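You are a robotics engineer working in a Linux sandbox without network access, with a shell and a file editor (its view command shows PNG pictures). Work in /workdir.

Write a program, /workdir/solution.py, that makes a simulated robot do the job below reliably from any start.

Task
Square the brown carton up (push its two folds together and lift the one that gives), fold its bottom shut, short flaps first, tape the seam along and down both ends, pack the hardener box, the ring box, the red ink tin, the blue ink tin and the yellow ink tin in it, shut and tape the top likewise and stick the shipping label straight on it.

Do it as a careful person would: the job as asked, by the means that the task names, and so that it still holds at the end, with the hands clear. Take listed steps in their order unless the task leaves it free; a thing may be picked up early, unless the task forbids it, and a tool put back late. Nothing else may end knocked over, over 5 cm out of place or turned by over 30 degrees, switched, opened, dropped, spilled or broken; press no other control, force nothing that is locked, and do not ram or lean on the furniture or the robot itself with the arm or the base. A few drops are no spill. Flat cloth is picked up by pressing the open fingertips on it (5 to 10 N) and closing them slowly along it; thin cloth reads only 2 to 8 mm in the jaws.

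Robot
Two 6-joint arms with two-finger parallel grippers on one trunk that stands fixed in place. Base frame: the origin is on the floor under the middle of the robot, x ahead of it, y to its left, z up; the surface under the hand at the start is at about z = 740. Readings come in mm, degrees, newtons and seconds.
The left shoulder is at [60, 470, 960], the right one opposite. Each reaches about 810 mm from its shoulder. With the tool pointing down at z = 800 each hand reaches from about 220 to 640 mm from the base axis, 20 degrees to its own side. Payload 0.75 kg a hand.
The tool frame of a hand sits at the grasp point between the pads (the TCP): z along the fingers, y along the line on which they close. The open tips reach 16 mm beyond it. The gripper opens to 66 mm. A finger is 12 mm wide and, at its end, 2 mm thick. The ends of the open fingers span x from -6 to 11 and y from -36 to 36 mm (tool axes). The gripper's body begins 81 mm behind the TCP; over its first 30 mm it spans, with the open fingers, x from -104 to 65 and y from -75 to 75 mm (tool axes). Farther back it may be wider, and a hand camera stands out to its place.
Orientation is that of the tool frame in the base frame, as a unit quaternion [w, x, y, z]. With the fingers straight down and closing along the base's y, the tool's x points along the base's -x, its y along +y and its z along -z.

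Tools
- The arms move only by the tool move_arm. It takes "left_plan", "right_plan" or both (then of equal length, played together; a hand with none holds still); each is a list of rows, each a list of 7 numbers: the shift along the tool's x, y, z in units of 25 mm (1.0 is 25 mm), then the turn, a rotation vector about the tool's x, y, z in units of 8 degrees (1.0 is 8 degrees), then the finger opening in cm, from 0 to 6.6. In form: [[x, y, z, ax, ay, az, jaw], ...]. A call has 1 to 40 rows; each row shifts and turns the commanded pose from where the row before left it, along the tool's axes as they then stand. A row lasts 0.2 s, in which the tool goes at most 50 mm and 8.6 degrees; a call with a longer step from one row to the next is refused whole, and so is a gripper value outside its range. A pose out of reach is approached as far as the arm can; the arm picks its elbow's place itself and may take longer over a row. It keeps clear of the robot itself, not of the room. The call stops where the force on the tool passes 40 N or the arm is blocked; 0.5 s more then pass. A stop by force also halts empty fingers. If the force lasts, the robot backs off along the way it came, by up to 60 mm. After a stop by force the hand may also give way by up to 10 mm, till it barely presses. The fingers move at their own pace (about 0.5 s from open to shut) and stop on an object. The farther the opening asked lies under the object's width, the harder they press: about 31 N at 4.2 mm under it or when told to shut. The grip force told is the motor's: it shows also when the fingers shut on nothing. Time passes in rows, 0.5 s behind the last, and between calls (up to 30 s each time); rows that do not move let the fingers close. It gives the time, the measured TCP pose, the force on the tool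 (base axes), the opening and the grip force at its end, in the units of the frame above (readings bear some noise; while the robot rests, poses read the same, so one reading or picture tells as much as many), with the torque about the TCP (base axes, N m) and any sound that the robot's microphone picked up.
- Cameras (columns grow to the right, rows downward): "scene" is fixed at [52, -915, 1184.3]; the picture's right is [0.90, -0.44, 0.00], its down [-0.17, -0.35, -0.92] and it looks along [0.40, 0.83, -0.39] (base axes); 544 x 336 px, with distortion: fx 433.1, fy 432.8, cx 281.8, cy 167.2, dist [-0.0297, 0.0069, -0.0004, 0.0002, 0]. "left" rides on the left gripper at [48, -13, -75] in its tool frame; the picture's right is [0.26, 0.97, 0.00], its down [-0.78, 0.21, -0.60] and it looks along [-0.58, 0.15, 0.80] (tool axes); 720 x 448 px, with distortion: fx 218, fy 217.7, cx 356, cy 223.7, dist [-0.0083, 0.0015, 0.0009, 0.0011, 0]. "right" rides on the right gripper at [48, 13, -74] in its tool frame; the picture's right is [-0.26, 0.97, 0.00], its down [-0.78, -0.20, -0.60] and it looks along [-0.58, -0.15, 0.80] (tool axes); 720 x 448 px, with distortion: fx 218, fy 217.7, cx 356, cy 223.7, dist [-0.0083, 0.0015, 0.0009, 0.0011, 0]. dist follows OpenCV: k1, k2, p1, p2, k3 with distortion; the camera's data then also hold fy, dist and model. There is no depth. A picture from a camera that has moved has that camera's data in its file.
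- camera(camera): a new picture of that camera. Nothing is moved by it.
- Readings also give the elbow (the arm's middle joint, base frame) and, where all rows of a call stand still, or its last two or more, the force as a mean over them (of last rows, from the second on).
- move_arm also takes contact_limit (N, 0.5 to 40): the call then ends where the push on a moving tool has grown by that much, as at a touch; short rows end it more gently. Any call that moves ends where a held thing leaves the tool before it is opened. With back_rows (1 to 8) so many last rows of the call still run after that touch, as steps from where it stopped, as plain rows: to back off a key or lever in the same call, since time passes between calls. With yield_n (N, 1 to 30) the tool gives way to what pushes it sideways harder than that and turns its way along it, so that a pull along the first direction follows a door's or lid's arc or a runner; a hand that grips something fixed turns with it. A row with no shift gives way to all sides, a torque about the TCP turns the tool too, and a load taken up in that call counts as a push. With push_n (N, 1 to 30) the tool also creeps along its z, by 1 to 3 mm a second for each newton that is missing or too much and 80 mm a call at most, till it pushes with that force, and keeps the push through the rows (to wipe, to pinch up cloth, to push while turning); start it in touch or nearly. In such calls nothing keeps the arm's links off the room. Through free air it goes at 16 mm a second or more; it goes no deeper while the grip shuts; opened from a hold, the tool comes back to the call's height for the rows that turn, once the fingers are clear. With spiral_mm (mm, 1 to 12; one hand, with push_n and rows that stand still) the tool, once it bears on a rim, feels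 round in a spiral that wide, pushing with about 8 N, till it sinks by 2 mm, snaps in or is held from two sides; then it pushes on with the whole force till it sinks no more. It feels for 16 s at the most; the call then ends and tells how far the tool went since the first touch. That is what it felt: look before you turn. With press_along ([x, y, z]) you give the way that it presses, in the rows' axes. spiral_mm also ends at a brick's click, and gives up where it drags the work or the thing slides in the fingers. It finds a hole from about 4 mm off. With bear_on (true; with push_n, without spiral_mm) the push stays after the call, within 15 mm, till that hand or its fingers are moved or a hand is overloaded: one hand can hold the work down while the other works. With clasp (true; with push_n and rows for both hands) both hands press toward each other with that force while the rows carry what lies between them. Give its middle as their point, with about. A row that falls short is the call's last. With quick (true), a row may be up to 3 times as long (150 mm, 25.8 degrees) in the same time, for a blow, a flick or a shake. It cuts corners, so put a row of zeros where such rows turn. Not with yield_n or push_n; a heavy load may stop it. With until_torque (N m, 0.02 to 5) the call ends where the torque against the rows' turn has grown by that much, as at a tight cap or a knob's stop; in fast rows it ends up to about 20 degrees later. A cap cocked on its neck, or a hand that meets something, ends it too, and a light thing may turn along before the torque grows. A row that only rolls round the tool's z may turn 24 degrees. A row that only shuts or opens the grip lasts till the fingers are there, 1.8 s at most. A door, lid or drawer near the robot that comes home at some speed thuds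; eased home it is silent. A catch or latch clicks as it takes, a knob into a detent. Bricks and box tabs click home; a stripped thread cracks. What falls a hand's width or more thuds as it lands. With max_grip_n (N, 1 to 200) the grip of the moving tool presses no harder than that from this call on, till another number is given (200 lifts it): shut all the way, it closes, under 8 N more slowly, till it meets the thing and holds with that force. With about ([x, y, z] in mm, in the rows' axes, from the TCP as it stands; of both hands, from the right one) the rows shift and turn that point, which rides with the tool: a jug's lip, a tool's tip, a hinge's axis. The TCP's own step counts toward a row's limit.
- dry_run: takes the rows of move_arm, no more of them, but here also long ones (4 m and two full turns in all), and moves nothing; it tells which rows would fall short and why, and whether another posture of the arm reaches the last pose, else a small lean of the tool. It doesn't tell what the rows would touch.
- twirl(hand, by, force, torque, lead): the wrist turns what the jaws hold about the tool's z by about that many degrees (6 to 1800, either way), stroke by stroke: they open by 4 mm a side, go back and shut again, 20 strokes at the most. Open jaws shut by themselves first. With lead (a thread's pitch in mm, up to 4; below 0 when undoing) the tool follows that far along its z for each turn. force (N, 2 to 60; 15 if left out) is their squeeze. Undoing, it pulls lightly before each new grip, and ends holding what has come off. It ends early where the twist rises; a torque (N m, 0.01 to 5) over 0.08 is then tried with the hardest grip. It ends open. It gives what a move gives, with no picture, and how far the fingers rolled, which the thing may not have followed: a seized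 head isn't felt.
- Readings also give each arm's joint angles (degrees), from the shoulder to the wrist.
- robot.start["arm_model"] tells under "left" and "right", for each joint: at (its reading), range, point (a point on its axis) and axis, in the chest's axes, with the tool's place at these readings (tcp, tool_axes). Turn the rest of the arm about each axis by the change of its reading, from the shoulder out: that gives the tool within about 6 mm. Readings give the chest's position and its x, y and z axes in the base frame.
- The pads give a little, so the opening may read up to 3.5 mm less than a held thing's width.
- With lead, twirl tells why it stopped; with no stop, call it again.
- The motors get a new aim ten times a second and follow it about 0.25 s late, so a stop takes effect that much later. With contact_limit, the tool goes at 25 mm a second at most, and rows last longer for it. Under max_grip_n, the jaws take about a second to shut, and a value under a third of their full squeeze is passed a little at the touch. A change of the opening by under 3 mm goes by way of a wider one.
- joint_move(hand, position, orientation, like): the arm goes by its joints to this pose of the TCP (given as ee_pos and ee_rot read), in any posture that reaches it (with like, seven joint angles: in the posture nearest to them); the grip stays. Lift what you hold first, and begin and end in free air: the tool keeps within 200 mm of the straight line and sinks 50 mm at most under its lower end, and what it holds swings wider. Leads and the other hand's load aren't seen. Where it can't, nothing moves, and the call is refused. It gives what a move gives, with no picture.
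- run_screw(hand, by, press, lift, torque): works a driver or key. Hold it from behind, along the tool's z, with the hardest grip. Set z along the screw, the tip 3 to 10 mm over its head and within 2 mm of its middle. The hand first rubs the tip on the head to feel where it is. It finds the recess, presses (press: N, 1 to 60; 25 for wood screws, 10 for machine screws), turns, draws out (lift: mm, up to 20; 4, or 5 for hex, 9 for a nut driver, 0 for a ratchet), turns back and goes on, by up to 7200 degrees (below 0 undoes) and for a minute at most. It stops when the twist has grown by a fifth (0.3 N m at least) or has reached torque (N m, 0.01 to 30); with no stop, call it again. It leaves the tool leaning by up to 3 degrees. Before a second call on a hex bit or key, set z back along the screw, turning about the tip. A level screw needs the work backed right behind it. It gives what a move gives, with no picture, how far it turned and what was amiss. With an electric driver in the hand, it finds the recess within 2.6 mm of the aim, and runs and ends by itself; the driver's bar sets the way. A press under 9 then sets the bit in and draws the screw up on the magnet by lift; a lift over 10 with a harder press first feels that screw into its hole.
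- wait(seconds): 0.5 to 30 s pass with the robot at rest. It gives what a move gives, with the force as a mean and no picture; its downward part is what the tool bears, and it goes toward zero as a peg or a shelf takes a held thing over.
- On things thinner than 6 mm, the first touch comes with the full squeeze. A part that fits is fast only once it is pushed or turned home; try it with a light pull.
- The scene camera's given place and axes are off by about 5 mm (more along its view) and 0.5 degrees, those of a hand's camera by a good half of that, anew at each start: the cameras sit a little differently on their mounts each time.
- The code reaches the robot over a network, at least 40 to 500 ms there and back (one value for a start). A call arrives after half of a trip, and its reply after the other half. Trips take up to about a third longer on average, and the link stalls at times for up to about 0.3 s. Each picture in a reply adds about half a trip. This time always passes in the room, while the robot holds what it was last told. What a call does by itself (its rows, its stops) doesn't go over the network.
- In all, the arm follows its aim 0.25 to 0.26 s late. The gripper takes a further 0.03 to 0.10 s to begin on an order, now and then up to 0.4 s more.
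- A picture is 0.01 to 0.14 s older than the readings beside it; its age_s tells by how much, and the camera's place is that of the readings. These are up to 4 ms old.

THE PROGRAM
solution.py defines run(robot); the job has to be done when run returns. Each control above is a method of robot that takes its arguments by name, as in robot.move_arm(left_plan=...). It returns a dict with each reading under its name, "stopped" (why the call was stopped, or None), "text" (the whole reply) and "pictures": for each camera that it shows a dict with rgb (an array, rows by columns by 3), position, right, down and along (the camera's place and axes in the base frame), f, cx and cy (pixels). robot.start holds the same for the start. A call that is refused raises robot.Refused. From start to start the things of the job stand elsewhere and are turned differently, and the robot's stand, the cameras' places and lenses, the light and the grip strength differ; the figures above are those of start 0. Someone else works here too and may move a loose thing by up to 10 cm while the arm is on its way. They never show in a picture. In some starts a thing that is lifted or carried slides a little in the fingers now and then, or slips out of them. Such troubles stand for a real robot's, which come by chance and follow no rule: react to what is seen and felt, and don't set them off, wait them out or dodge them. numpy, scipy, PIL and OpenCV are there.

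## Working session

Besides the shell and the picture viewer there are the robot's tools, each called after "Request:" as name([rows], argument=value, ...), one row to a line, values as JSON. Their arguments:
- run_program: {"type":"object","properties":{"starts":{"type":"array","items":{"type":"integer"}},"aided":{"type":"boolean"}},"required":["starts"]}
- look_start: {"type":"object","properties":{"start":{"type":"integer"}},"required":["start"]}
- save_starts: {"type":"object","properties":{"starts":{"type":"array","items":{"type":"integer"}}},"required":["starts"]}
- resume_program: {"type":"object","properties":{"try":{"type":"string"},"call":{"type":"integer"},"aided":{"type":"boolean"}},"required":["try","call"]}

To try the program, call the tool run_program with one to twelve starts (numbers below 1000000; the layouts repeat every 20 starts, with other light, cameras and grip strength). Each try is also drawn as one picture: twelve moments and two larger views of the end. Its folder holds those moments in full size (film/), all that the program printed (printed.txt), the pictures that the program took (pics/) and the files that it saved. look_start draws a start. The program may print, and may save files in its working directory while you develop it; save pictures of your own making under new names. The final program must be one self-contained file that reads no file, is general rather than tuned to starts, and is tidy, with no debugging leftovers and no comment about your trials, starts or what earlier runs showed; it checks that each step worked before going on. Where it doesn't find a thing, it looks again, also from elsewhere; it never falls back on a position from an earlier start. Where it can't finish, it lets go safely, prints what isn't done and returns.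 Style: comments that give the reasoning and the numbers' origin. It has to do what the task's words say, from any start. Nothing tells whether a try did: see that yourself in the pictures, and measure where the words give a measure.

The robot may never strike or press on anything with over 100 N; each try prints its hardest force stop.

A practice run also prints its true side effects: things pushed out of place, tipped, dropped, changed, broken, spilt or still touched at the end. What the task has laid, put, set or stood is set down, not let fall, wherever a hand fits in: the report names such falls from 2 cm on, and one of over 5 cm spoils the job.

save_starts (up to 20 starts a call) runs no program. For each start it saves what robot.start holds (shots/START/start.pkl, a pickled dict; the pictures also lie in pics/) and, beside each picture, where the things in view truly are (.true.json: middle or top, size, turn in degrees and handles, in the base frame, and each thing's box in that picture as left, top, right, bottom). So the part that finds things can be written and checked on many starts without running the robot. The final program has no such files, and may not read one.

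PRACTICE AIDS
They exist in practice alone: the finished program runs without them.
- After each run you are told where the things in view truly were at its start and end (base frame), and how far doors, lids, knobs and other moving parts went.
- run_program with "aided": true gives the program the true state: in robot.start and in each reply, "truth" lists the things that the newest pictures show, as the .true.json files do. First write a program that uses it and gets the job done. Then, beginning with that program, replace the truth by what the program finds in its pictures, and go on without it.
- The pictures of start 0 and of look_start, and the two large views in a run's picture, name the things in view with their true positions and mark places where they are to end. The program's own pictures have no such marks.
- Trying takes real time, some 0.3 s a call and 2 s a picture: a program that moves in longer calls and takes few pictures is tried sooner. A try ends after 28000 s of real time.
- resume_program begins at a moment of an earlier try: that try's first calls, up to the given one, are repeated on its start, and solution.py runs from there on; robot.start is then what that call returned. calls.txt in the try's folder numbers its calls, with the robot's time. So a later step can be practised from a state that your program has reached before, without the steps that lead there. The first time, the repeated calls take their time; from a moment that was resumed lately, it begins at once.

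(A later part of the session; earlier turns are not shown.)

```bash
cd /workdir && cat build.sh src/a_geom.py src/b_robot.py
```

```text
#!/bin/bash
# build.sh exp/foo.py : library parts + dev wrapper + experiment -> solution.py
cd /workdir; cat src/[a-c]_*.py $(ls src/[d-y]_*.py 2>/dev/null) src/dev.py "$@" > solution.py; python3 -m py_compile solution.py
import cv2
import numpy as np
from scipy.optimize import least_squares
from scipy.spatial.transform import Rotation

# ----------------------------------------------------------------------------------------------
# Geometry. Lengths are in mm, angles in degrees, in the robot's base frame unless said otherwise.
# ----------------------------------------------------------------------------------------------

X, Y, Z = np.eye(3)
TABLE = 740.0


def vec(*numbers):
    return np.array(numbers, float)


def unit(v):
    v = np.asarray(v, float)
    return v / np.linalg.norm(v)


def rot(axis, degrees):
    return Rotation.from_rotvec(unit(axis) * np.radians(degrees)).as_matrix()


def rotvec(R):
    return np.degrees(Rotation.from_matrix(R).as_rotvec())


def from_rotvec(degrees):
    return Rotation.from_rotvec(np.radians(degrees)).as_matrix()


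def cos(degrees):
    return np.cos(np.radians(degrees))


def sin(degrees):
    return np.sin(np.radians(degrees))


def atan2(y, x):
    return np.degrees(np.arctan2(y, x))


def rot_x(a):
    c, s = cos(a), sin(a)
    return np.array([[1, 0, 0], [0, c, -s], [0, s, c]])


def rot_y(a):
    c, s = cos(a), sin(a)
    return np.array([[c, 0, s], [0, 1, 0], [-s, 0, c]])


def rot_z(a):
    c, s = cos(a), sin(a)
    return np.array([[c, -s, 0], [s, c, 0], [0, 0, 1]])


def wrap(degrees, period=360.0):
    return (degrees + period / 2) % period - period / 2


def heading(degrees):
    return vec(cos(degrees), sin(degrees), 0)


def axes(z, x):
    """The orientation whose z is `z` and whose x lies as near to `x` as it can."""
    z = unit(z)
    x = unit(np.asarray(x, float) - z * np.dot(x, z))
    return np.column_stack([x, np.cross(z, x), z])


class Pose:
    """A rigid frame: position p and rotation matrix R."""

    def __init__(self, p=(0, 0, 0), R=np.eye(3)):
        self.p = np.array(p, float)
        self.R = np.array(R, float)

    def __matmul__(self, other):
        if isinstance(other, Pose):
            return Pose(self.p + self.R @ other.p, self.R @ other.R)
        return np.asarray(other, float) @ self.R.T + self.p

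    def inv(self):
        return Pose(-self.R.T @ self.p, self.R.T)

    def moved(self, shift):
        return Pose(self.p + shift, self.R)

    def ahead(self, mm):
        """Shifted along its own z: for a tool, along the fingers."""
        return Pose(self.p + mm * self.R[:, 2], self.R)

    def turned(self, R, about=None):
        about = self.p if about is None else about
        return Pose(about + R @ (self.p - about), R @ self.R)

    def toward(self, other, part):
        return Pose(self.p + part * (other.p - self.p),
                    self.R @ from_rotvec(part * rotvec(self.R.T @ other.R)))

    @property
    def yaw(self):
        return atan2(self.R[1, 0], self.R[0, 0])


# Link lengths and joint ranges, as robot.start["arm_model"] gives them (its third joint is rigid).
UPPER_ARM = vec(59.55, 0, 300)
FOREARM = 300.0
HAND = 199.8
JOINT_MIN = vec(-175, -104, 2, -175, -105, -175)
JOINT_MAX = vec(175, 70, 178, 175, 126, 175)
SHOULDER = {"left": vec(60, 470, 960), "right": vec(60, -470, 960)}
MIRROR = {"left": -1.0, "right": 1.0}


def chain(side, q):
    """Tool pose, and a point on each joint's axis with that axis, at joint angles q."""
    s = MIRROR[side]
    R0 = rot_z(s * q[0])
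    R1 = R0 @ rot_y(q[1])
    R2 = R1 @ rot_y(q[2])
    R3 = R2 @ rot_z(s * q[3])
    R5 = R3 @ rot_y(q[4]) @ rot_z(s * q[5])
    elbow = SHOULDER[side] + R1 @ UPPER_ARM
    wrist = elbow + FOREARM * R2[:, 2]
    points = np.array([SHOULDER[side], SHOULDER[side], elbow, wrist, wrist, wrist])
    joint_axes = np.array([s * Z, R0[:, 1], R0[:, 1], s * R2[:, 2], R3[:, 1], s * R5[:, 2]])
    return Pose(wrist + HAND * R5[:, 2], R5), points, joint_axes


def forward(side, q):
    return chain(side, q)[0]


def jacobian(side, q):
    """Rows: the TCP's velocity (m) and spin per radian of each joint."""
    tool, points, joint_axes = chain(side, q)
    return np.vstack([np.cross(joint_axes, (tool.p - points) / 1000).T, joint_axes.T])


def inverse(side, pose, near=None):
    """Joint angles for a tool pose, elbow up. Of the two wrist postures it gives the one nearest
    to `near`, or the one with the wrist bent forward. Out of reach, the arm is stretched."""
    s = MIRROR[side]
    w = pose.p - HAND * pose.R[:, 2] - SHOULDER[side]
    bearing = atan2(w[1], w[0])
    upper, offset = np.linalg.norm(UPPER_ARM), atan2(UPPER_ARM[0], UPPER_ARM[2])
    bend = np.degrees(np.arccos(np.clip(
        (w @ w - upper ** 2 - FOREARM ** 2) / (2 * upper * FOREARM), -1, 1)))
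    lean = atan2(np.hypot(w[0], w[1]), w[2]) - atan2(FOREARM * sin(bend), upper + FOREARM * cos(bend))
    arm = [s * bearing, lean - offset, bend + offset]
    M = (rot_z(bearing) @ rot_y(lean + bend)).T @ pose.R
    roll, pitch = atan2(M[1, 2], M[0, 2]), atan2(np.hypot(M[0, 2], M[1, 2]), M[2, 2])
    spin = atan2(M[2, 1], -M[2, 0])
    postures = [vec(*arm, s * roll, pitch, s * spin),
                vec(*arm, wrap(s * roll + 180), -pitch, wrap(s * spin + 180))]
    if near is None:
        return postures[0]
    return min(postures, key=lambda q: np.abs(wrap(q - near)).sum())


def joint_margin(q):
    """Degrees to the nearest joint limit; the elbow's is where the arm is stretched (11.2)."""
    return min((q - JOINT_MIN).min(), (JOINT_MAX - q).min(), q[2] - 12.0)


# ----------------------------------------------------------------------------------------------
# The arms
# ----------------------------------------------------------------------------------------------

SIDES = ("left", "right")
OPEN = 66.0
TIP = 16.0                      # the fingertips lie this far beyond the TCP
DOWN = axes(-Z, -X)

# A joint stops short of its command by its friction (degrees, from command minus reading in slow
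# free moves); the two lifting joints also hang a little below it.
FRICTION = vec(0.22, 0.6, 0.52, 0.15, 0.12, 0.35)
DROOP = vec(0, -0.2, -0.1, 0, 0, 0)
# Degrees that a joint gives per N m (command minus reading against the force, pushing on things).
COMPLIANCE = vec(0.75, 0.28, 0.25, 0.55, 0.33, 3.0)


class Trouble(Exception):
    """A step could not be done."""


def gravity_torques(side, q):
    """N m about each joint from the weight of three links of about 0.8 kg."""
    tool, points, joint_axes = chain(side, q)
    shoulder, elbow, wrist = points[1:4]
    middles = [(1, shoulder + 0.72 * (elbow - shoulder)), (2, elbow + 0.62 * (wrist - elbow)),
               (5, wrist + 0.5 * (tool.p - wrist))]
    torques = np.zeros(6)
    for last, middle in middles:
        about = (np.cross((middle - points) / 1000, -8.0 * Z) * joint_axes).sum(1)
        torques[:last + 1] += about[:last + 1]
    return torques


class Arm:
    """One arm. `pose` and `goal` are where the tool truly is and is meant to be; `aim` is the
    pose that the robot has been commanded, which leads the goal by the friction and by `bias`."""

    def __init__(self, side, reply):
        self.side = side
        self.offsets = np.zeros(6)          # true joint angle minus reading
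        self.sag = np.zeros(6)              # the same, per N m of the arm's weight
        self.mount = Pose()                 # the camera's true pose in its told one
        self.bias = np.zeros(6)
        self.lead = np.zeros(6)
        self.touch_point = TIP * Z          # where the tool touches the work (tool frame)
        self.load, self.load_point = 0.0, np.zeros(3)
        self.jaw = OPEN
        self.read(reply)
        self.restart()

    def read(self, reply):
        s = self.side
        self.q = np.delete(np.array(reply[s + "_joint angles"], float), 2)
        self.force = np.array(reply.get(s + "_mean force", reply[s + "_wrist_force"]), float)
        self.width = reply[s + "_width"]

    def restart(self):
        """After a stop the robot takes the measured pose as its command."""
        self.goal_q = self.q.copy()
        self.push = np.zeros(3)
        self.aim = forward(self.side, self.q)

    def error(self, q):
        return self.offsets + self.sag * gravity_torques(self.side, q)

    @property
    def pose(self):
        return forward(self.side, self.q + self.error(self.q))

    @property
    def goal(self):
        return forward(self.side, self.goal_q + self.error(self.goal_q))

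    def joints_for(self, pose, near=None):
        q = inverse(self.side, pose, near)
        return q - self.error(q)

    def give(self, q, force, at):
        """How far the joints give when the tool's point `at` pushes with a force."""
        lever = forward(self.side, q).R @ at / 1000
        return COMPLIANCE * (jacobian(self.side, q).T @ np.r_[force, np.cross(lever, force)])

    def row_to(self, q, push):
        """The row that takes the command on to joint angles q, pushing with a force."""
        self.lead = np.clip(self.lead + 4 * (q - self.goal_q), -FRICTION, FRICTION)
        self.goal_q, self.push = q, push
        ahead = (self.lead + DROOP + self.bias + self.give(q, push, self.touch_point)
                 + self.give(q, self.load * Z, self.load_point))
        step = self.aim.inv() @ forward(self.side, q + ahead)
        step = Pose().toward(step, 1 / max(1, np.linalg.norm(step.p) / 49, np.linalg.norm(rotvec(step.R)) / 8.5))
        self.aim = self.aim @ step
        return [*map(float, step.p / 25), *map(float, rotvec(step.R) / 8), self.jaw / 10]


class Press(Pose):
    """A goal at which the tool also pushes with a force (N, base axes)."""

    def __init__(self, pose, force):
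        super().__init__(pose.p, pose.R)
        self.force = np.array(force, float)


class Swing:
    """A goal that is reached by turning the joints evenly, not along a straight line."""

    def __init__(self, pose, near=None):
        self.pose, self.near = pose, near


class Rig:
    def __init__(self, robot):
        self.robot = robot
        self.arms = {side: Arm(side, robot.start) for side in SIDES}
        self.left, self.right = self.arms["left"], self.arms["right"]

    def leg(self, arm, q, goal, count):
        """Joint angles of `count` rows from q to a goal."""
        parts = np.arange(1, count + 1) / count
        if isinstance(goal, Swing):
            end = arm.joints_for(goal.pose, goal.near)
            return [q + part * (end - q) for part in parts]
        start, track = forward(arm.side, q + arm.error(q)), []
        for part in parts:
            q = arm.joints_for(start.toward(goal, part), q)
            track.append(q)
        return track

    def move(self, left=None, right=None, step=36.0, turn=6.5, **options):
        """Take one or both hands through their goals together, by at most `step` mm and `turn`
        degrees a row (the rest up to the robot's 50 mm and 8.6 degrees is for the friction lead).
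        Gives the reason if the robot stopped on the way."""
        ways = {self.arms[s]: w if isinstance(w, list) else [w]
                for s, w in zip(SIDES, (left, right)) if w is not None}
        tracks = {arm: [(arm.goal_q, arm.push)] for arm in ways}
        for k in range(max(map(len, ways.values()))):
            goals = {arm: way[min(k, len(way) - 1)] for arm, way in ways.items()}
            pushes = {arm: getattr(goal, "force", np.zeros(3)) for arm, goal in goals.items()}
            count = int(1 + max(np.linalg.norm(pushes[arm] - tracks[arm][-1][1]) for arm in ways) // 5)
            while True:
                legs = {arm: self.leg(arm, tracks[arm][-1][0], goals[arm], count) for arm in ways}
                excess = 0.0
                for arm, leg in legs.items():
                    poses = [forward(arm.side, q) for q in [tracks[arm][-1][0]] + leg]
                    for a, b in zip(poses, poses[1:]):
                        excess = max(excess, np.linalg.norm(b.p - a.p) / step,
                                     np.linalg.norm(rotvec(a.R.T @ b.R)) / turn)
                if excess <= 1.02:
                    break
                count = max(count + 1, int(count * excess))
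            for arm, leg in legs.items():
                tracks[arm] += zip(leg, np.linspace(tracks[arm][-1][1], pushes[arm], count + 1)[1:])
        for arm, track in tracks.items():
            worst = min((q for q, _ in track[1:]), key=joint_margin)
            if joint_margin(worst) < 0.5:
                raise Trouble(f"the {arm.side} arm does not reach {forward(arm.side, worst).p.round()} ({worst.round()})")
        for first in range(1, len(next(iter(tracks.values()))), 40):
            stopped = self.send({arm: track[first:first + 40] for arm, track in tracks.items()}, options)
            if stopped:
                return stopped
        return None

    def send(self, tracks, options):
        plans = {arm.side + "_plan": [arm.row_to(*row) for row in track] for arm, track in tracks.items()}
        reply = self.robot.move_arm(**plans, **options)
        for arm in self.arms.values():
            arm.read(reply)
        stopped = reply["stopped"] or ("out of reach" if "out of reach" in reply["text"] else None)
        if stopped:
            for arm in self.arms.values():
                arm.restart()
        return stopped

    def stay(self, arm, rows=1, **options):
        return self.send({arm: [(arm.goal_q, arm.push)] * rows}, options)

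    def settle(self, *arms, within=2.0, tries=2):
        """In free air: make up for what the joints still lack of their goal."""
        for _ in range(tries):
            off = [arm for arm in arms if np.linalg.norm(arm.pose.p - arm.goal.p) > within
                   or np.abs(arm.q - arm.goal_q).max() > 0.4 * within]
            if not off:
                return
            tracks = {}
            for arm in off:
                lack = arm.goal_q - arm.q
                arm.bias += 0.6 * np.clip(lack, -4, 4)
                tracks[arm] = [(arm.q + lack / 2, arm.push), (arm.goal_q, arm.push)]
                arm.goal_q = arm.q
            self.send(tracks, {})

    def grip(self, arm, opening, **options):
        arm.jaw = opening
        self.stay(arm, **options)
        return arm.width

    def look(self, camera):
        view = View(self.robot.camera(camera=camera)["pictures"][camera])
        if camera in self.arms:
            arm = self.arms[camera]
            view.arm, view.q, view.opening = arm, arm.q, arm.width
            view.on_tool = forward(camera, arm.q).inv() @ view.pose
            view.pose = arm.pose @ view.on_tool @ arm.mount
        return view
```

```bash
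cd /workdir && cat src/c_view.py src/d_room.py src/e_carton.py src/dev.py tools/mock.py tools/lib.py
```

```text
# ----------------------------------------------------------------------------------------------
# Pictures
# ----------------------------------------------------------------------------------------------

class View:
    """One picture with its lens and the pose of its camera (x right, y down, z along)."""

    def __init__(self, picture):
        self.rgb = np.ascontiguousarray(picture["rgb"])
        self.height, self.width = self.rgb.shape[:2]
        self.focal = vec(picture["f"], picture.get("fy", picture["f"]))
        self.centre = vec(picture["cx"], picture["cy"])
        self.dist = np.array(picture.get("dist", np.zeros(5)), float)
        self.pose = Pose(picture["position"], axes(picture["along"], picture["right"]))

    def project(self, points, pose=None):
        """Pixels of base-frame points. Points behind the camera land far outside the picture."""
        c = (pose or self.pose).inv() @ np.asarray(points, float)
        xy = np.clip(c[..., :2] / np.maximum(c[..., 2:], 1e-3), -20, 20)
        x, y = xy[..., 0], xy[..., 1]
        k1, k2, p1, p2, k3 = self.dist
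        r2 = np.minimum(x * x + y * y, 5.0)
        gain = 1 + r2 * (k1 + r2 * (k2 + r2 * k3))
        bent = np.stack([x * gain + 2 * p1 * x * y + p2 * (r2 + 2 * x * x),
                         y * gain + p1 * (r2 + 2 * y * y) + 2 * p2 * x * y], -1)
        return np.where(c[..., 2:] > 1, bent * self.focal + self.centre, -1e4)

    def rays(self, pixels, pose=None):
        K = np.array([[self.focal[0], 0, self.centre[0]], [0, self.focal[1], self.centre[1]], [0, 0, 1]])
        xy = cv2.undistortPoints(np.asarray(pixels, float).reshape(-1, 1, 2), K, self.dist)[:, 0]
        return np.column_stack([xy, np.ones(len(xy))]) @ (pose or self.pose).R.T

    def on_plane(self, pixels, point, normal=Z, pose=None):
        """Where the rays through pixels meet a plane."""
        rays, eye = self.rays(pixels, pose), (pose or self.pose).p
        return eye + rays * ((point - eye) @ normal / (rays @ normal))[:, None]

    def at_height(self, pixels, z, pose=None):
        return self.on_plane(pixels, z * Z, Z, pose)

    def inside(self, pixels, margin=2):
        return ((pixels[..., 0] >= margin) & (pixels[..., 0] < self.width - 1 - margin)
                & (pixels[..., 1] >= margin) & (pixels[..., 1] < self.height - 1 - margin))


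def sample(image, pixels):
    """The image's values at pixels (any shape x 2), interpolated."""
    flat = np.asarray(pixels, np.float32).reshape(-1, 2)
    parts = [cv2.remap(image, flat[i:i + 30000, None], None, cv2.INTER_LINEAR,
                       borderMode=cv2.BORDER_REPLICATE) for i in range(0, len(flat), 30000)]
    return np.concatenate(parts).reshape(pixels.shape[:-1] + image.shape[2:])


# ----------------------------------------------------------------------------------------------
# Clearance: the arms are sets of balls, everything else a set of blocks.
# ----------------------------------------------------------------------------------------------

def block(frame, x, y, z):
    """A block from its extents along a frame's axes, as (pose of its middle, half sizes)."""
    low, high = np.sort(np.array([x, y, z], float), axis=1).T
    return frame @ Pose((low + high) / 2), (high - low) / 2


TABLE_BLOCK = block(Pose(), (0, 1500), (-1500, 1500), (TABLE - 300, TABLE))
STAND_BLOCK = block(Pose(), (-300, 170), (-700, 700), (500, 833))


def hand_balls(side, opening):
    """x, y, z and radius in the tool frame, measured in pictures of one hand by the other.
    The first FINGER_BALLS of them are the fingers."""
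    balls = []
    for z, half_width, r in ((12, 7, 2.5), (3, 10, 4), (-10, 14, 6.5), (-28, 20, 10), (-52, 27, 14)):
        balls += [(a * (half_width - r), b * (opening / 2 + r), z, r) for a in (-1, 1) for b in (-1, 1)]
    balls += [(x, y, -86, 14) for x in (-7, 7) for y in np.linspace(-65, 65, 9)]
    balls += [(x, y, z, 16) for x, z in ((-99, -111), (-104, -119), (-76, -122), (-78, -129)) for y in (-11, 11)]
    balls += [(-52, 0, -125, 16), (-12, 0, -115, 33), (30, 0, -90, 12), (52, 13 * MIRROR[side], -82, 14),
              (0, 0, -160, 38), (0, 0, -HAND, 40)]
    return np.array(balls, float)


FINGER_BALLS = 20


def arm_balls(side, q, opening, held=None):
    """The balls of the hand, of what it holds and of the two links, in the base frame."""
    tool, points, _ = chain(side, q)
    balls = hand_balls(side, opening)
    if held is not None:
        balls = np.vstack([balls, held])
    links = np.vstack([np.linspace(points[3], points[2], 7)[1:], np.linspace(points[2], points[1], 6)[1:4]])
    return np.vstack([np.column_stack([tool @ balls[:, :3], balls[:, 3]]),
                      np.column_stack([links, np.full(len(links), 40.0)])])


def gap_to_blocks(balls, blocks):
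    if not blocks:
        return np.inf
    middles = np.array([pose.p for pose, _ in blocks])
    turns = np.array([pose.R for pose, _ in blocks])
    halves = np.array([half for _, half in blocks])
    beyond = np.abs((balls[None, :, :3] - middles[:, None]) @ turns) - halves[:, None]
    distance = np.linalg.norm(np.maximum(beyond, 0), axis=2) + np.minimum(beyond.max(2), 0)
    return (distance - balls[:, 3]).min()


def gap_between(balls, others):
    distance = np.linalg.norm(balls[:, None, :3] - others[None, :, :3], axis=2)
    return (distance - balls[:, None, 3] - others[None, :, 3]).min()


def ease(arm, poses, blocks, opening=OPEN, held=None, touched=(), others=None, near=None):
    """How freely an arm passes through tool poses: the least of its gaps (mm) and joint margins
    (degrees), with the joint angles at the first pose. The fingers may meet the `touched` blocks.
    Of the two wrist postures it takes the better, or the one nearest to `near`."""
    first = inverse(arm.side, poses[0], near)
    flipped = np.r_[first[:3], wrap(first[3] + 180), -first[4], wrap(first[5] + 180)]
    best = None
    for start in ([first, flipped] if near is None else [first]):
        track = [start]
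        for pose in poses[1:]:
            q = inverse(arm.side, pose, track[-1])
            track.append(track[-1] + wrap(q - track[-1]))
        # With the wrist straight, its two rolls line up and must spin to follow a small turn.
        margin = min(min(joint_margin(q - arm.offsets) - 4, abs(q[4])) for q in track)
        if best is None or margin > best[0] + 10 or margin > best[0] < 10:
            best = margin, track
    room, track = best
    for q in track:
        if room < -30:
            break
        balls = arm_balls(arm.side, q, opening, held)
        room = min(room, gap_to_blocks(balls, [STAND_BLOCK, *blocks]),
                   gap_to_blocks(balls[FINGER_BALLS:], [TABLE_BLOCK, *touched]))
        if others is not None:
            room = min(room, gap_between(balls, others) - 10)
    return room, track[0]


# ----------------------------------------------------------------------------------------------
# The carton. Squared up, its frame sits in its middle: x from the left end wall to the right one,
# z toward its top.
# ----------------------------------------------------------------------------------------------

BOARD = 3.5
HALF_LENGTH, HALF_WIDTH = 113.75, 83.3      # to the walls' outer faces
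SHORT_HINGE, LONG_HINGE = 46.5, 50.5        # from the middle to the flaps' creases
FLAP = 80.0


def flap_frame(box, end, outward, angle):
    """A flap's frame: origin in the middle of its crease, x along the crease, y out of its outer
    face, z toward its free edge. `end` is 1 (top) or -1, `outward` its wall's normal in the
    carton's frame, `angle` 0 open and 90 shut."""
    short = abs(outward[0]) > 0.5
    crease = outward * ((HALF_LENGTH if short else HALF_WIDTH) - BOARD / 2)
    along = end * Z * cos(angle) - outward * sin(angle)
    face = outward * cos(angle) + end * Z * sin(angle)
    return box @ Pose(crease + end * (SHORT_HINGE if short else LONG_HINGE) * Z,
                      np.column_stack([np.cross(face, along), face, along]))


def flap_block(box, end, outward, angle):
    half = 77 if abs(outward[0]) > 0.5 else 110
    return block(flap_frame(box, end, outward, angle), (-half, half), (-BOARD / 2, BOARD / 2), (0, FLAP))


def wall_blocks(box):
    x, y, z = (-HALF_LENGTH, HALF_LENGTH), (-HALF_WIDTH, HALF_WIDTH), (-LONG_HINGE, LONG_HINGE)
    return ([block(box, (s * HALF_LENGTH, s * (HALF_LENGTH - BOARD)), y, z) for s in (-1, 1)]
            + [block(box, x, (s * HALF_WIDTH, s * (HALF_WIDTH - BOARD)), z) for s in (-1, 1)])


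def carton_blocks(box, top=(0, 0), bottom=(0, 0)):
    """Walls and flaps; `top` and `bottom` are the angles of the short and of the long flaps."""
    return wall_blocks(box) + [flap_block(box, end, s * outward, angle)
                               for end, angles in ((1, top), (-1, bottom))
                               for outward, angle in zip((X, Y), angles) for s in (-1, 1)]


import pickle as _pk, time as _tm
class Logged:
    """Development wrapper: logs every call."""
    def __init__(self, robot, base=0):
        self._r=robot; self.start=robot.start; self.Refused=robot.Refused; self.n=base; self.log=[]; self.truth={}
        self._take(robot.start); self.last=robot.start; self.t0=_tm.time()
    def _take(self,r):
        self.fresh=r.get('truth',[])
        for t in self.fresh:
            self.truth[t['name']]=t
    def note(self,rig):
        self.log[-1]['aim']={s:(a.aim.p.copy(),a.aim.R.copy()) for s,a in rig.arms.items()}
    def __getattr__(self,name):
        f=getattr(self._r,name)
        def call(**kw):
            self.n+=1
            r=f(**kw); self._take(r); self.last=r
            e={k:v for k,v in r.items() if k!='pictures'}
            e['pictures']={}
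            for c,p in r.get('pictures',{}).items():
                fn=f'c{self.n:03d}_{c}.png'; cv2.imwrite(fn,p['rgb'][:,:,::-1])
                e['pictures'][c]={**{k:v for k,v in p.items() if k!='rgb'},'file':fn}
            self.log.append(dict(n=self.n,call=name,kw=kw,reply=e,wall=_tm.time()-self.t0))
            for ln in r.get('text','').split('\n'):
                if 'out of reach' in ln: print(f'[{self.n}]',ln[:200])
            if r.get('stopped'): print(f'[{self.n}] stopped:',r['stopped'])
            for k in r:
                if 'sound' in k or 'hear' in k: print(f'[{self.n}]',k,r[k])
            return r
        return call
    def dump(self):
        _pk.dump(dict(start={k:v for k,v in self.start.items()},log=self.log),open('log.pkl','wb'))
np.set_printoptions(precision=1,suppress=True,linewidth=200)

CAL4={'left':([-1.0,-0.84,1.86,2.85,-1.09,1.3],[0,0.02,-0.21,0.6,0.02,0],[1.6,3.06,-2.2],[-0.05,0.15,0.06]),
      'right':([0.92,-0.8,0.72,-1.19,-2.05,-0.19],[0,0.11,-0.08,1.05,0.15,0],[-1.39,-3.04,-0.14],[-0.22,0.16,0.14])}
def set_cal(rig,cal):
    for s,(o,g,p,r) in cal.items():
        a=rig.arms[s]; a.offsets=vec(*o); a.sag=vec(*g); a.mount=Pose(p,from_rotvec(r))
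def checkpoint(rig,name,extra=None):
    r=rig.robot
    if r.log and r.log[-1]['call']!='move_arm': rig.stay(rig.left)
    def enc(o):
        if isinstance(o,Rig): return ('RIG',)
        if isinstance(o,Arm): return ('ARM',o.side)
        if isinstance(o,View): return None
        if isinstance(o,dict): return {k:enc(v) for k,v in o.items()}
        if isinstance(o,list): return [enc(v) for v in o]
        if type(o).__name__ in globals() and hasattr(o,'__dict__'): return ('OBJ',type(o).__name__,enc(o.__dict__))
        return o
    _pk.dump(dict(n=r.n,arms={s:enc(a.__dict__) for s,a in rig.arms.items()},truth=r.truth,extra=enc(extra)),open(f'ck_{name}.pkl','wb'))
    print(f'CHECKPOINT {name} call {r.n} t={r.last.get("time")}')
def restore(robot,path):
    d=_pk.load(open('/workdir/runs/'+path,'rb'))
    robot=Logged(robot,d['n']); robot.truth={**d['truth'],**robot.truth}; rig=Rig(robot)
    def dec(o):
        if isinstance(o,tuple) and len(o) and isinstance(o[0],str):
            if o[0]=='RIG': return rig
            if o[0]=='ARM': return rig.arms[o[1]]
            if o[0]=='OBJ':
                x=object.__new__(globals()[o[1]]); x.__dict__.update(dec(o[2])); return x
        if isinstance(o,dict): return {k:dec(v) for k,v in o.items()}
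        if isinstance(o,list): return [dec(v) for v in o]
        return o
    for s,a in rig.arms.items(): a.__dict__.update(dec(d['arms'][s]))
    return rig,dec(d['extra'])
def tell(rig,tag='',cam=None):
    r=rig.robot
    if cam:
        for c in cam.split(): rig.look(c)
    T=r.truth; fresh={t['name'] for t in r.fresh}
    s=f'[{r.n}] {tag}:'
    for a in rig.arms.values(): s+=f' {a.side[0].upper()} err{a.pose.p-a.goal.p} F{a.force.round()} w{a.width:.0f}'
    def now(n):
        n='brown carton '+n
        return ('%.0f'%T[n]['now']+('' if n in fresh else '?')) if n in T else '-'
    if 'brown carton' in T:
        c=T['brown carton']; s+=f" | C{[int(v) for v in c['centre']]}{'' if 'brown carton' in fresh else '?'} y{c['yaw']:.0f} t{c['tilt']}"
        s+=' W '+now('left wall')+'/'+now('right wall')+' B '+' '.join(now(k+' bottom flap') for k in ('left','right','front','back'))+' T '+' '.join(now(k+' top flap') for k in ('left','right','front','back'))
    print(s)
def run(robot):
    if RESUME: rig,st=restore(robot,RESUME)
    else: rig,st=Rig(Logged(robot)),{}
    try: main(rig,st)
    except Exception:
        import traceback; print(traceback.format_exc()[-900:])
    finally: rig.robot.dump()
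RESUME=None
def tip(p,R): return Pose(p,R).ahead(-TIP)
CAM_ON_TOOL={'left':Pose([48,-13,-75],axes([-.58,.15,.8],[.26,.97,0])),'right':Pose([48,13,-74],axes([-.58,-.15,.8],[-.26,.97,0]))}
def watch(side,eye,target,up=Z):
    """tool pose that puts the target in the finger-free upper part of the picture"""
    d=unit(target-eye); R=axes(d,up)@rot_y(10)
    return Pose(eye-R@CAM_ON_TOOL[side].p,R)
def at(p,R,c): return Pose(p-R@vec(*c),R)
#!/usr/bin/env python3
"""mock.py [start] : run solution.py on a purely kinematic robot (finds reach errors and bugs)."""
import sys,os,pickle,json,glob,time
os.makedirs('/workdir/tmp/mock',exist_ok=True); os.chdir('/workdir/tmp/mock')
g={'__name__':'sol'}; exec(compile(open('/workdir/solution.py').read(),'solution.py','exec'),g); globals().update({k:v for k,v in g.items() if not k.startswith('__')})
s=int(sys.argv[1]) if len(sys.argv)>1 else 4
class Mock:
    class Refused(Exception): pass
    def __init__(self):
        self.start=pickle.load(open(f'/workdir/shots/{s}/start.pkl','rb')); self.t=0
        self.start['truth']=[t for f in glob.glob(f'/workdir/shots/{s}/pics/*.true.json') for t in json.load(open(f))['things']]
        self.q={k:np.delete(self.start[k+'_joint angles'],2) for k in SIDES}; self.aim={k:forward(k,self.q[k]) for k in SIDES}; self.w={k:66 for k in SIDES}
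        if g.get('RESUME'):
            d=pickle.load(open('/workdir/runs/'+g['RESUME'],'rb')); self.start['truth']=list(d['truth'].values())
            for k in SIDES: a=d['arms'][k]; self.q[k]=a['q']; self.aim[k]=Pose(a['aim'][2]['p'],a['aim'][2]['R']); self.w[k]=a['width']
    def reply(self):
        r=dict(self.start,stopped=None,text='',pictures={},time=self.t)
        for k in SIDES: r[k+'_joint angles']=list(np.insert(self.q[k],2,0)); r[k+'_width']=self.w[k]; r[k+'_mean force']=[0,0,0]
        return r
    def move_arm(self,**kw):
        for k in SIDES:
            for row in kw.get(k+'_plan',[]):
                self.aim[k]=self.aim[k]@Pose(vec(*row[:3])*25,from_rotvec(vec(*row[3:6])*8)); self.w[k]=row[6]*10
                self.q[k]=inverse(k,self.aim[k],self.q[k])
                if joint_margin(self.q[k])<0: print('MOCK: command beyond the joints',k,self.q[k])
        self.t+=0.8+0.2*len(kw.get('left_plan') or kw['right_plan'])
        return self.reply()
    def wait(self,seconds): self.t+=seconds; return self.reply()
    def camera(self,camera): return dict(self.reply(),pictures={camera:self.start['pictures'][camera]})
g['tell']=lambda *a,**k: None
m=Mock(); t=time.time(); g['run'](m); print('mock: robot time %.0f s, cpu %.1f s'%(m.t,time.time()-t))
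import pickle,sys,glob,json,os
for _f in sorted(glob.glob('/workdir/src/[a-y]_*.py')): exec(compile(open(_f).read(),_f,'exec'))
np.set_printoptions(precision=1,suppress=True,linewidth=200)
def load(run):
    d=pickle.load(open(run+'/log.pkl','rb'))
    return d['start'],d['log']
def pic(run,e):
    (c,p),=e['reply']['pictures'].items()
    return c,dict(p,rgb=cv2.imread(run+'/'+p['file'])[:,:,::-1])
def aims(st,L):
    """yield (entry, {side:(q,q_aim)}) for the move calls of a whole (not resumed) run"""
    A={s:forward(s,np.delete(st[s+'_joint angles'],2)) for s in SIDES}
    for e in L:
        if e['call']!='move_arm': continue
        r=e['reply'];o={}
        for s in SIDES:
            q=np.delete(r[s+'_joint angles'],2)
            for row in e['kw'].get(s+'_plan',[]): A[s]=A[s]@Pose(vec(*row[:3])*25,from_rotvec(vec(*row[3:6])*8))
            if r['stopped']: A[s]=forward(s,q)
            o[s]=(q,inverse(s,A[s],q))
        yield e,o
```

```bash
cd /workdir && for f in e5 e11 e13 e14 e15 e16 e17 e8 e9; do echo "#### $f"; cat exp/$f.py; done; cat tools/mont.py; ls runs/020_start4 runs/020_start4/film
```

```text
#### e5

def tip(p,R): return Pose(p,R).ahead(-TIP)
def corner(p,R): return Pose(p-R@vec(-6,0,16),R)
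def main(rig,st):
    set_cal(rig,CAL4); L,R=rig.left,rig.right
    ang=lambda: rig.robot.truth['brown carton left wall']['now']
    al,ar=22,8
    t=rig.robot.truth['brown carton']; C=Pose([*t['centre'][:2],740],rot_z(t['yaw'])); u=C.R[:,0]
    RL=axes(-Z*cos(al)+u*sin(al),-u); RR=axes(-Z*cos(ar)-u*sin(ar),u)
    pl=C@vec(-116,0,5); pr=C@vec(280,0,4)
    rig.move(left=Swing(corner(pl+Z*50,RL)),right=Swing(corner(pr+Z*50,RR)))
    rig.move(left=corner(pl+Z*20,RL),right=corner(pr+Z*20,RR),step=15); rig.settle(L,R)
    rig.move(left=corner(pl,RL),right=corner(pr,RR),step=6)
    checkpoint(rig,'down')
    PL=corner(C@vec(-110,0,4.5),RL); PR=corner(C@vec(271,0,4),RR)
    rig.move(left=Press(PL,3*u-Z),right=Press(PR,-3*u),step=4); tell(rig,'touch','scene')
    for F in (10,15,20,25,29):
        rig.move(left=Press(PL,F*u-Z),right=Press(PR,-F*u)); tell(rig,f'F{F}','scene')
        rig.move(right=Press(PR.moved(14*Z),-F*u),step=4); tell(rig,f'  lift','scene')
        if ang()>5: break
        rig.move(right=Press(PR,-F*u),step=4)
    checkpoint(rig,'start')
    for a,F in ((12,F),(20,F*.7),(30,10),(45,8),(60,6),(75,5),(90,5)):
        ar=8+a*0.3; RR=axes(-Z*cos(ar)-u*sin(ar),u)
        h=vec(220+160*cos(a),0,160*sin(a)); d=C.R@unit(h)
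        PR=corner(C@(h+vec(-110+1+3.5*sin(a),0,3.5-5)),RR)
        rig.move(left=Press(PL,F*u*(d@u)-Z),right=Press(PR,-F*d),step=8); tell(rig,f'a{a}','scene')
    checkpoint(rig,'up')
    rig.move(right=PR.moved(u*50),step=8); tell(rig,'back','scene right')
#### e11

RESUME='008_start4/ck_start.pkl'
def at(p,R,c): return Pose(p-R@vec(*c),R)
def main(rig,st):
    L,R=rig.left,rig.right
    C=Pose([380,-120,740],rot_z(-90)); u=C.R[:,0]
    def left(al,x=0,z=4.5): return at(C@vec(-110+x,0,z),axes(-Z*cos(al)+u*sin(al),-u),(-6,0,16))
    def right(a,ar): return at(C@vec(111+160*cos(a),0,160*sin(a)+8*max(cos(a),0)+2),axes(-Z*cos(ar)-u*sin(ar),u),(-9,0,6))
    for a,F,N,al,ar in ((12,22,0,22,8),(20,14,0,22,8),(30,8,0,24,4),(45,5,0,28,-4),(60,3,1,32,-12),(72,2,3,36,-20),(80,1,4,38,-25)):
        d=C.R@unit(vec(220+160*cos(a),0,160*sin(a))); w=u*cos(a)+Z*sin(a)
        f=-F*d-N*w
        rig.move(left=Press(left(al,z=12*sin(al)),-(f@u)*u-Z),right=Press(right(a,ar),f),step=10)
        if a>=45: tell(rig,f'a{a}','scene')
    checkpoint(rig,'a80')
    rig.move(left=[left(38,-30,15),left(30,-90,100)]); tell(rig,'left off','scene')
    for a,N in ((90,4),(105,3),(120,2)):
        w=u*cos(a)+Z*sin(a)
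        rig.move(right=Press(right(a,-25),-N*w-u),step=10); tell(rig,f'a{a}','scene')
    checkpoint(rig,'a120')
    rig.move(right=[right(105,-25),right(90,-25).moved(3*Z),right(75,-25).moved(15*Z)],step=8); tell(rig,'free','scene')
    rig.robot.wait(seconds=10); tell(rig,'later','scene')
    checkpoint(rig,'free')
#### e13

RESUME='018_start4/ck_a90.pkl'
def at(p,R,c): return Pose(p-R@vec(*c),R)
def main(rig,st):
    L,R=rig.left,rig.right
    C=Pose([382,-200,740],rot_z(-90)); u=C.R[:,0]
    def right(a,ar,dx=0): return at(C@vec(dx+111+160*cos(a),0,160*sin(a)+8*max(cos(a),0)+2),axes(-Z*cos(ar)-u*sin(ar),u),(-9,0,6))
    P=L.goal
    rig.move(left=P.moved(-15*u+3*Z),step=4); tell(rig,'left off','scene')
    rig.move(left=[P.moved(-60*u+60*Z),Swing(Pose([330,200,980],DOWN))]); tell(rig,'left away','scene')
    for a,N,dx in ((105,3,0),(120,1,0),(135,1,10),(150,1,30),(165,1,50)):
        rig.move(right=Press(right(a,-25,dx),-N*Z),step=10); tell(rig,f'a{a}','scene')
    checkpoint(rig,'flat')
    for a in (150,130,110,95,80):
        rig.move(right=right(a,-25,50).moved(6*Z),step=10); tell(rig,f'a{a}','scene')
    rig.move(right=right(70,-25,50).moved(40*Z),step=10); tell(rig,f'free','scene')
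    rig.robot.wait(seconds=20); tell(rig,'later','scene')
    checkpoint(rig,'free')
#### e14

RESUME='020_start4/ck_free.pkl'
def at(p,R,c): return Pose(p-R@vec(*c),R)
def true_box(rig):
    T=rig.robot.truth; c=lambda n: vec(*T['brown carton'+n]['centre'])
    x=unit(c(' right wall')-c(' left wall')); mid=(c(' right wall')+c(' left wall'))/2
    z=c(' right top flap')+c(' left top flap')-c(' right bottom flap')-c(' left bottom flap')
    y=mid-c(' back wall')
    return Pose(mid,axes(np.cross(x,y),x))
ITEMS=[block(Pose([546,110,740]),(-60,60),(-60,60),(0,76)),block(Pose([409,-526,740],rot_z(10)),(-154,154),(-63,63),(0,58)),block(Pose([350,150,740]),(-120,120),(-135,150),(0,40))]
def roll(rig,B0,B1,F=11):
    path=[B0,B0.moved(Z*25)]
    for t in np.linspace(0,1,7)[1:-1]:
        b=B0.toward(B1,t); b.p[2]=TABLE+18+abs(b.R[2,1])*HALF_WIDTH+abs(b.R[2,2])*130.5; path.append(b)
    path+=[B1.moved(Z*18),B1]
    grips={}
    for arm,s in ((rig.left,-1),(rig.right,1)):
        c=[]
        for beta in (25,35,45,52):
            for t in (0.3,0.4,0.5,0.6,0.7):
                up=B0.toward(B1,t).R[2]
                g=at(s*(HALF_LENGTH-4)*X,axes(-s*X*cos(beta)-up*sin(beta),-up),(-6,0,16))
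                e,q=min(ease(arm,[b@g for b in path],ITEMS),ease(arm,[B0@g],[],touched=carton_blocks(B0)),key=lambda a:a[0])
                c.append((e,beta,t,g,q))
        e,beta,t,g,q=max(c,key=lambda a:a[0]); print(arm.side,e,beta,t,q); grips[arm.side]=(g,q,s)
    def both(b,F=0,back=0): return {k:Press((b@g).moved(b.R[:,0]*s*back),-s*F*b.R[:,0]) for k,(g,q,s) in grips.items()}
    rig.move(**{k:Swing(p.moved(Z*110),grips[k][1]) for k,p in both(B0,0,45).items()})
    rig.move(**both(B0,0,20)); rig.settle(rig.left,rig.right)
    rig.move(**both(B0,0),step=5); rig.move(**both(B0,F),step=5); tell(rig,'clasp','scene'); rig.move(**both(path[1],F),step=10); tell(rig,'lift','scene')
    rig.move(**{k:[both(b,F)[k] for b in path[2:5]] for k in SIDES},step=15,turn=4); tell(rig,'mid','scene')
    rig.move(**{k:[both(b,F)[k] for b in path[5:-1]] for k in SIDES},step=15,turn=4); tell(rig,'over','scene'); b=true_box(rig); print(b.p,path[-2].p,rotvec(b.R@B1.R.T))
    rig.move(**both(B1,F),step=4); tell(rig,'down','scene')
    rig.move(**both(B1,0)); rig.move(**both(B1,0,22),step=4); tell(rig,'free','scene left right'); b=true_box(rig); print(b.p,B1.p,rotvec(b.R@B1.R.T))
def main(rig,st):
    L,R=rig.left,rig.right
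    B0=true_box(rig); B0=Pose([*B0.p[:2],TABLE+HALF_WIDTH],rot_z(-89)@rot_x(-90)); print(B0.p,B0.R)
    B1=Pose([380,-210,TABLE+130.5],rot_z(-70)@rot_x(180))
    roll(rig,B0,B1)
    checkpoint(rig,'stood')
#### e15

RESUME='020_start4/ck_free.pkl'
def at(p,R,c): return Pose(p-R@vec(*c),R)
def true_box(rig):
    T=rig.robot.truth; c=lambda n: vec(*T['brown carton'+n]['centre'])
    x=unit(c(' right wall')-c(' left wall')); mid=(c(' right wall')+c(' left wall'))/2
    z=c(' right top flap')+c(' left top flap')-c(' right bottom flap')-c(' left bottom flap')
    y=mid-c(' back wall')
    return Pose(mid,axes(np.cross(x,y),x))
ITEMS=[block(Pose([546,110,740]),(-60,60),(-60,60),(0,76)),block(Pose([409,-526,740],rot_z(10)),(-154,154),(-63,63),(0,58)),block(Pose([350,150,740]),(-120,120),(-135,150),(0,40))]
def roll(rig,B0,B1,F=11):
    path=[B0,B0.moved(Z*25)]
    for t in np.linspace(0,1,7)[1:-1]:
        b=B0.toward(B1,t); b.p[2]=TABLE+18+abs(b.R[2,1])*HALF_WIDTH+abs(b.R[2,2])*130.5; path.append(b)
    path+=[B1.moved(Z*18),B1]
    grips={}
    for arm,s in ((rig.left,-1),(rig.right,1)):
        c=[]
        for beta in (25,35,45,52):
            for t in (0.3,0.4,0.5,0.6,0.7):
                up=B0.toward(B1,t).R[2]
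                g=at(s*(HALF_LENGTH-4)*X,axes(-s*X*cos(beta)-up*sin(beta),-up),(-6,0,16))
                e,q=min(ease(arm,[b@g for b in path],ITEMS),ease(arm,[B0@g],[],touched=carton_blocks(B0)),key=lambda a:a[0])
                c.append((e,beta,t,g,q))
        e,beta,t,g,q=max(c,key=lambda a:a[0]); print(arm.side,e,beta,t,q); grips[arm.side]=(g,q,s)
    def both(b,F=0,back=0): return {k:Press((b@g).moved(b.R[:,0]*s*back),-s*F*b.R[:,0]) for k,(g,q,s) in grips.items()}
    rig.move(**{k:Swing(p.moved(Z*110),grips[k][1]) for k,p in both(B0,0,45).items()})
    rig.move(**both(B0,0,20)); rig.settle(rig.left,rig.right)
    rig.move(**both(B0,0),step=5); rig.move(**both(B0,F),step=5); tell(rig,'clasp','left right scene'); checkpoint(rig,'clasp'); rig.move(**both(path[1],F),step=4); tell(rig,'lift','left right scene'); return
    rig.move(**{k:[both(b,F)[k] for b in path[2:5]] for k in SIDES},step=15,turn=4); tell(rig,'mid','scene')
    rig.move(**{k:[both(b,F)[k] for b in path[5:-1]] for k in SIDES},step=15,turn=4); tell(rig,'over','scene'); b=true_box(rig); print(b.p,path[-2].p,rotvec(b.R@B1.R.T))
    rig.move(**both(B1,F),step=4); tell(rig,'down','scene')
    rig.move(**both(B1,0)); rig.move(**both(B1,0,22),step=4); tell(rig,'free','scene left right'); b=true_box(rig); print(b.p,B1.p,rotvec(b.R@B1.R.T))
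def main(rig,st):
    L,R=rig.left,rig.right
    B0=true_box(rig); B0=Pose([*B0.p[:2],TABLE+HALF_WIDTH],rot_z(-89)@rot_x(-90)); print(B0.p,B0.R)
    B1=Pose([380,-210,TABLE+130.5],rot_z(-70)@rot_x(180))
    roll(rig,B0,B1)
    checkpoint(rig,'stood')
#### e16

RESUME='023_start4/ck_clasp.pkl'
def main(rig,st):
    L,R=rig.left,rig.right
    PL,PR,fl,fr=L.goal,R.goal,L.push,R.push
    for zl,zr,k in ((10,0,1),(20,0,1),(30,0,1),(30,15,1),(30,30,1),(30,40,1),(30,30,.5),(30,30,.1)):
        rig.move(left=Press(PL.moved(Z*zl),fl*k),right=Press(PR.moved(Z*zr),fr*k),step=4); tell(rig,f'{zl} {zr}','scene')
        T=rig.robot.truth; print('    walls',T['brown carton left wall']['centre'],T['brown carton right wall']['centre'],L.pose@vec(-6,0,16),R.pose@vec(-6,0,16))
#### e17

def main(rig,st):
    set_cal(rig,CAL4); L,R=rig.left,rig.right
    rig.move(left=Swing(Pose([330,200,980],DOWN)))
    for lean,w,F,dx in ((0,66,6,30),(0,0,6,-30),(30,66,6,30),(-30,66,6,-30),(-42,66,6,30)):
        Rr=axes(-Z*cos(lean)+Y*sin(lean),-Y); c=(6*np.sign(lean),0,16); p=vec(380,-200,752); R.jaw=w
        rig.move(right=Swing(at(p+Z*20,Rr,c))); rig.move(right=Press(at(p,Rr,c),-F*Z),step=5); tell(rig,f'{lean} {w} press','scene')
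        rig.move(right=Press(at(p+X*dx,Rr,c),-F*Z),step=5); tell(rig,'   drag','scene')
        rig.move(right=at(p+X*dx+Z*20,Rr,c),step=10)
#### e8

def gun(p,l,phi):
    xg=-(l*cos(phi)+Z*sin(phi)); n=np.cross(l,-Z)
    return Pose(p,axes(n,xg))
def show(rig,tag,grasp,cams='left scene'):
    tell(rig,tag,cams); g=rig.robot.truth['red tape gun']; print('    gun',g['centre'],g['tilt'],(rig.right.pose@grasp.inv())@vec(-141.5,50.5,0),[t for t in rig.robot.fresh if 'tape' in t['name'] and 'gun' not in t['name']])
def main(rig,st):
    set_cal(rig,CAL4); L,R=rig.left,rig.right
    G=Pose([409,-526,769],rot_z(10))@Pose([141.5,-50.5,0])
    tau=38; grasp=Pose([-203,33.5,-7],axes(-Z*cos(tau)+X*sin(tau),X)); P=G@grasp; print(R.joints_for(P))
    rig.move(right=Swing(P.moved(Z*70))); rig.settle(R)
    R.jaw=50; rig.move(right=P,step=12); rig.settle(R); rig.grip(R,0); show(rig,'grip',grasp,'right')
    tau=55; grasp=Pose([-203,33.5,-7],axes(-Z*cos(tau)+X*sin(tau),X))
    R.load,R.load_point=4,grasp.inv()@vec(-120,45,0); R.touch_point=grasp.inv().p
    rig.move(right=P.moved(Z*80),step=10); show(rig,'lift',grasp,'right scene')
    l=heading(115); p0=vec(420,-330,764.5)
    PL=watch('left',vec(290,-110,900),p0+l*50)
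    rig.move(right=[P.moved(Z*150),Swing(gun(p0+Z*60,l,60)@grasp)],left=Swing(PL))
    rig.move(right=gun(p0+Z*15,l,60)@grasp,step=10); rig.settle(R); print(R.q)
    show(rig,'hover',grasp,'left right scene')
    checkpoint(rig,'hover')
    rig.move(right=Press(gun(p0,l,60)@grasp,-5*Z),step=5); show(rig,'press',grasp)
    for s in (30,80,130):
        rig.move(right=Press(gun(p0+l*s,l,60)@grasp,-5*Z),step=8); show(rig,f's{s}',grasp); print(rig.robot.log[-3]['reply']['text'][-200:] if s==80 else '')
    checkpoint(rig,'laid')
    for phi in (90,120,140,150):
        rig.move(right=Press(gun(p0+l*130,l,phi)@grasp,-4*Z),step=20); show(rig,f'phi{phi}',grasp)
    rig.move(right=gun(p0+l*150+Z*40,l,120)@grasp,step=10); show(rig,'off',grasp)
#### e9

RESUME='013_start4/ck_hover.pkl'
def gun(p,l,phi):
    xg=-(l*cos(phi)+Z*sin(phi)); n=np.cross(l,-Z)
    return Pose(p,axes(n,xg))
def show(rig,tag,grasp,cams='scene'):
    for c in cams.split(): rig.look(c)
    R=rig.right; g=rig.robot.truth['red tape gun']; print(rig.robot.n,tag,R.pose.p-R.goal.p,R.force,'gun',g['centre'],g['tilt'],(rig.right.pose@grasp.inv())@vec(-141.5,50.5,0),[t for t in rig.robot.fresh if 'tape' in t['name'] and 'gun' not in t['name']])
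def main(rig,st):
    L,R=rig.left,rig.right
    tau=58; grasp=Pose([-203,33.5,-7],axes(-Z*cos(tau)+X*sin(tau),X))
    rig.move(left=Swing(Pose([330,200,980],DOWN)))
    l=heading(115); p0=vec(420,-330,764.5)
    for k,(phi,F) in enumerate(((60,14),(35,14))):
        p=p0+l*60*k
        rig.move(right=[gun(p+Z*15,l,phi)@grasp,Press(gun(p,l,phi)@grasp,-F*Z)],step=15); rig.stay(R,5); show(rig,'press',grasp)
        rig.move(right=Press(gun(p+l*50,l,phi)@grasp,-F*Z),step=6); show(rig,'roll',grasp)
        rig.move(right=gun(p+l*50+Z*20,l,phi)@grasp,step=6); show(rig,'up',grasp)
    l=heading(175); p=vec(410,-100,762); phi=60;F=12
    rig.move(right=Swing(gun(p+Z*40,l,phi)@grasp))
    rig.move(right=[gun(p+Z*15,l,phi)@grasp,Press(gun(p,l,phi)@grasp,-F*Z)],step=15); rig.stay(R,5); show(rig,'press',grasp)
    rig.move(right=Press(gun(p+l*70,l,phi)@grasp,-F*Z),step=6); show(rig,'roll',grasp)
    rig.move(right=gun(p+l*70+Z*20,l,phi)@grasp,step=6); show(rig,'up',grasp)
#!/usr/bin/env python3
"""mont.py out cols scale files...  (file may be name:x0,y0,x1,y1 for a crop; suffix @r rotates 180)"""
import sys,os
from PIL import Image,ImageDraw
out,cols,sc=sys.argv[1],int(sys.argv[2]),float(sys.argv[3])
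ims=[]
for f in sys.argv[4:]:
    rot=f.endswith('@r'); f=f[:-2] if rot else f
    crop=None
    if ':' in f: f,c=f.split(':'); crop=tuple(map(int,c.split(',')))
    im=Image.open(f).convert('RGB')
    if crop: im=im.crop(crop)
    if rot: im=im.rotate(180)
    im=im.resize((int(im.width*sc),int(im.height*sc)),Image.LANCZOS)
    ImageDraw.Draw(im).text((3,3),os.path.basename(f)[:-4],fill=(255,255,0))
    ims.append(im)
w=max(i.width for i in ims);h=max(i.height for i in ims)
M=Image.new('RGB',(w*cols,h*((len(ims)+cols-1)//cols)))
for k,i in enumerate(ims): M.paste(i,(k%cols*w,k//cols*h))
M.save(out)
runs/020_start4:
c046_scene.png
c048_scene.png
c050_scene.png
c052_scene.png
c054_scene.png
c056_scene.png
c058_scene.png
c061_scene.png
c063_scene.png
c065_scene.png
c067_scene.png
c069_scene.png
c071_scene.png
c073_scene.png
calls.txt
ck_flat.pkl
ck_free.pkl
film
film.png
log.pkl
pics
printed.txt
solution.py

runs/020_start4/film:
00_41s.png
01_49s.png
02_49s.png
03_53s.png
04_54s.png
05_58s.png
06_60s.png
07_64s.png
08_66s.png
09_69s.png
10_90s.png
11_91s.png
```

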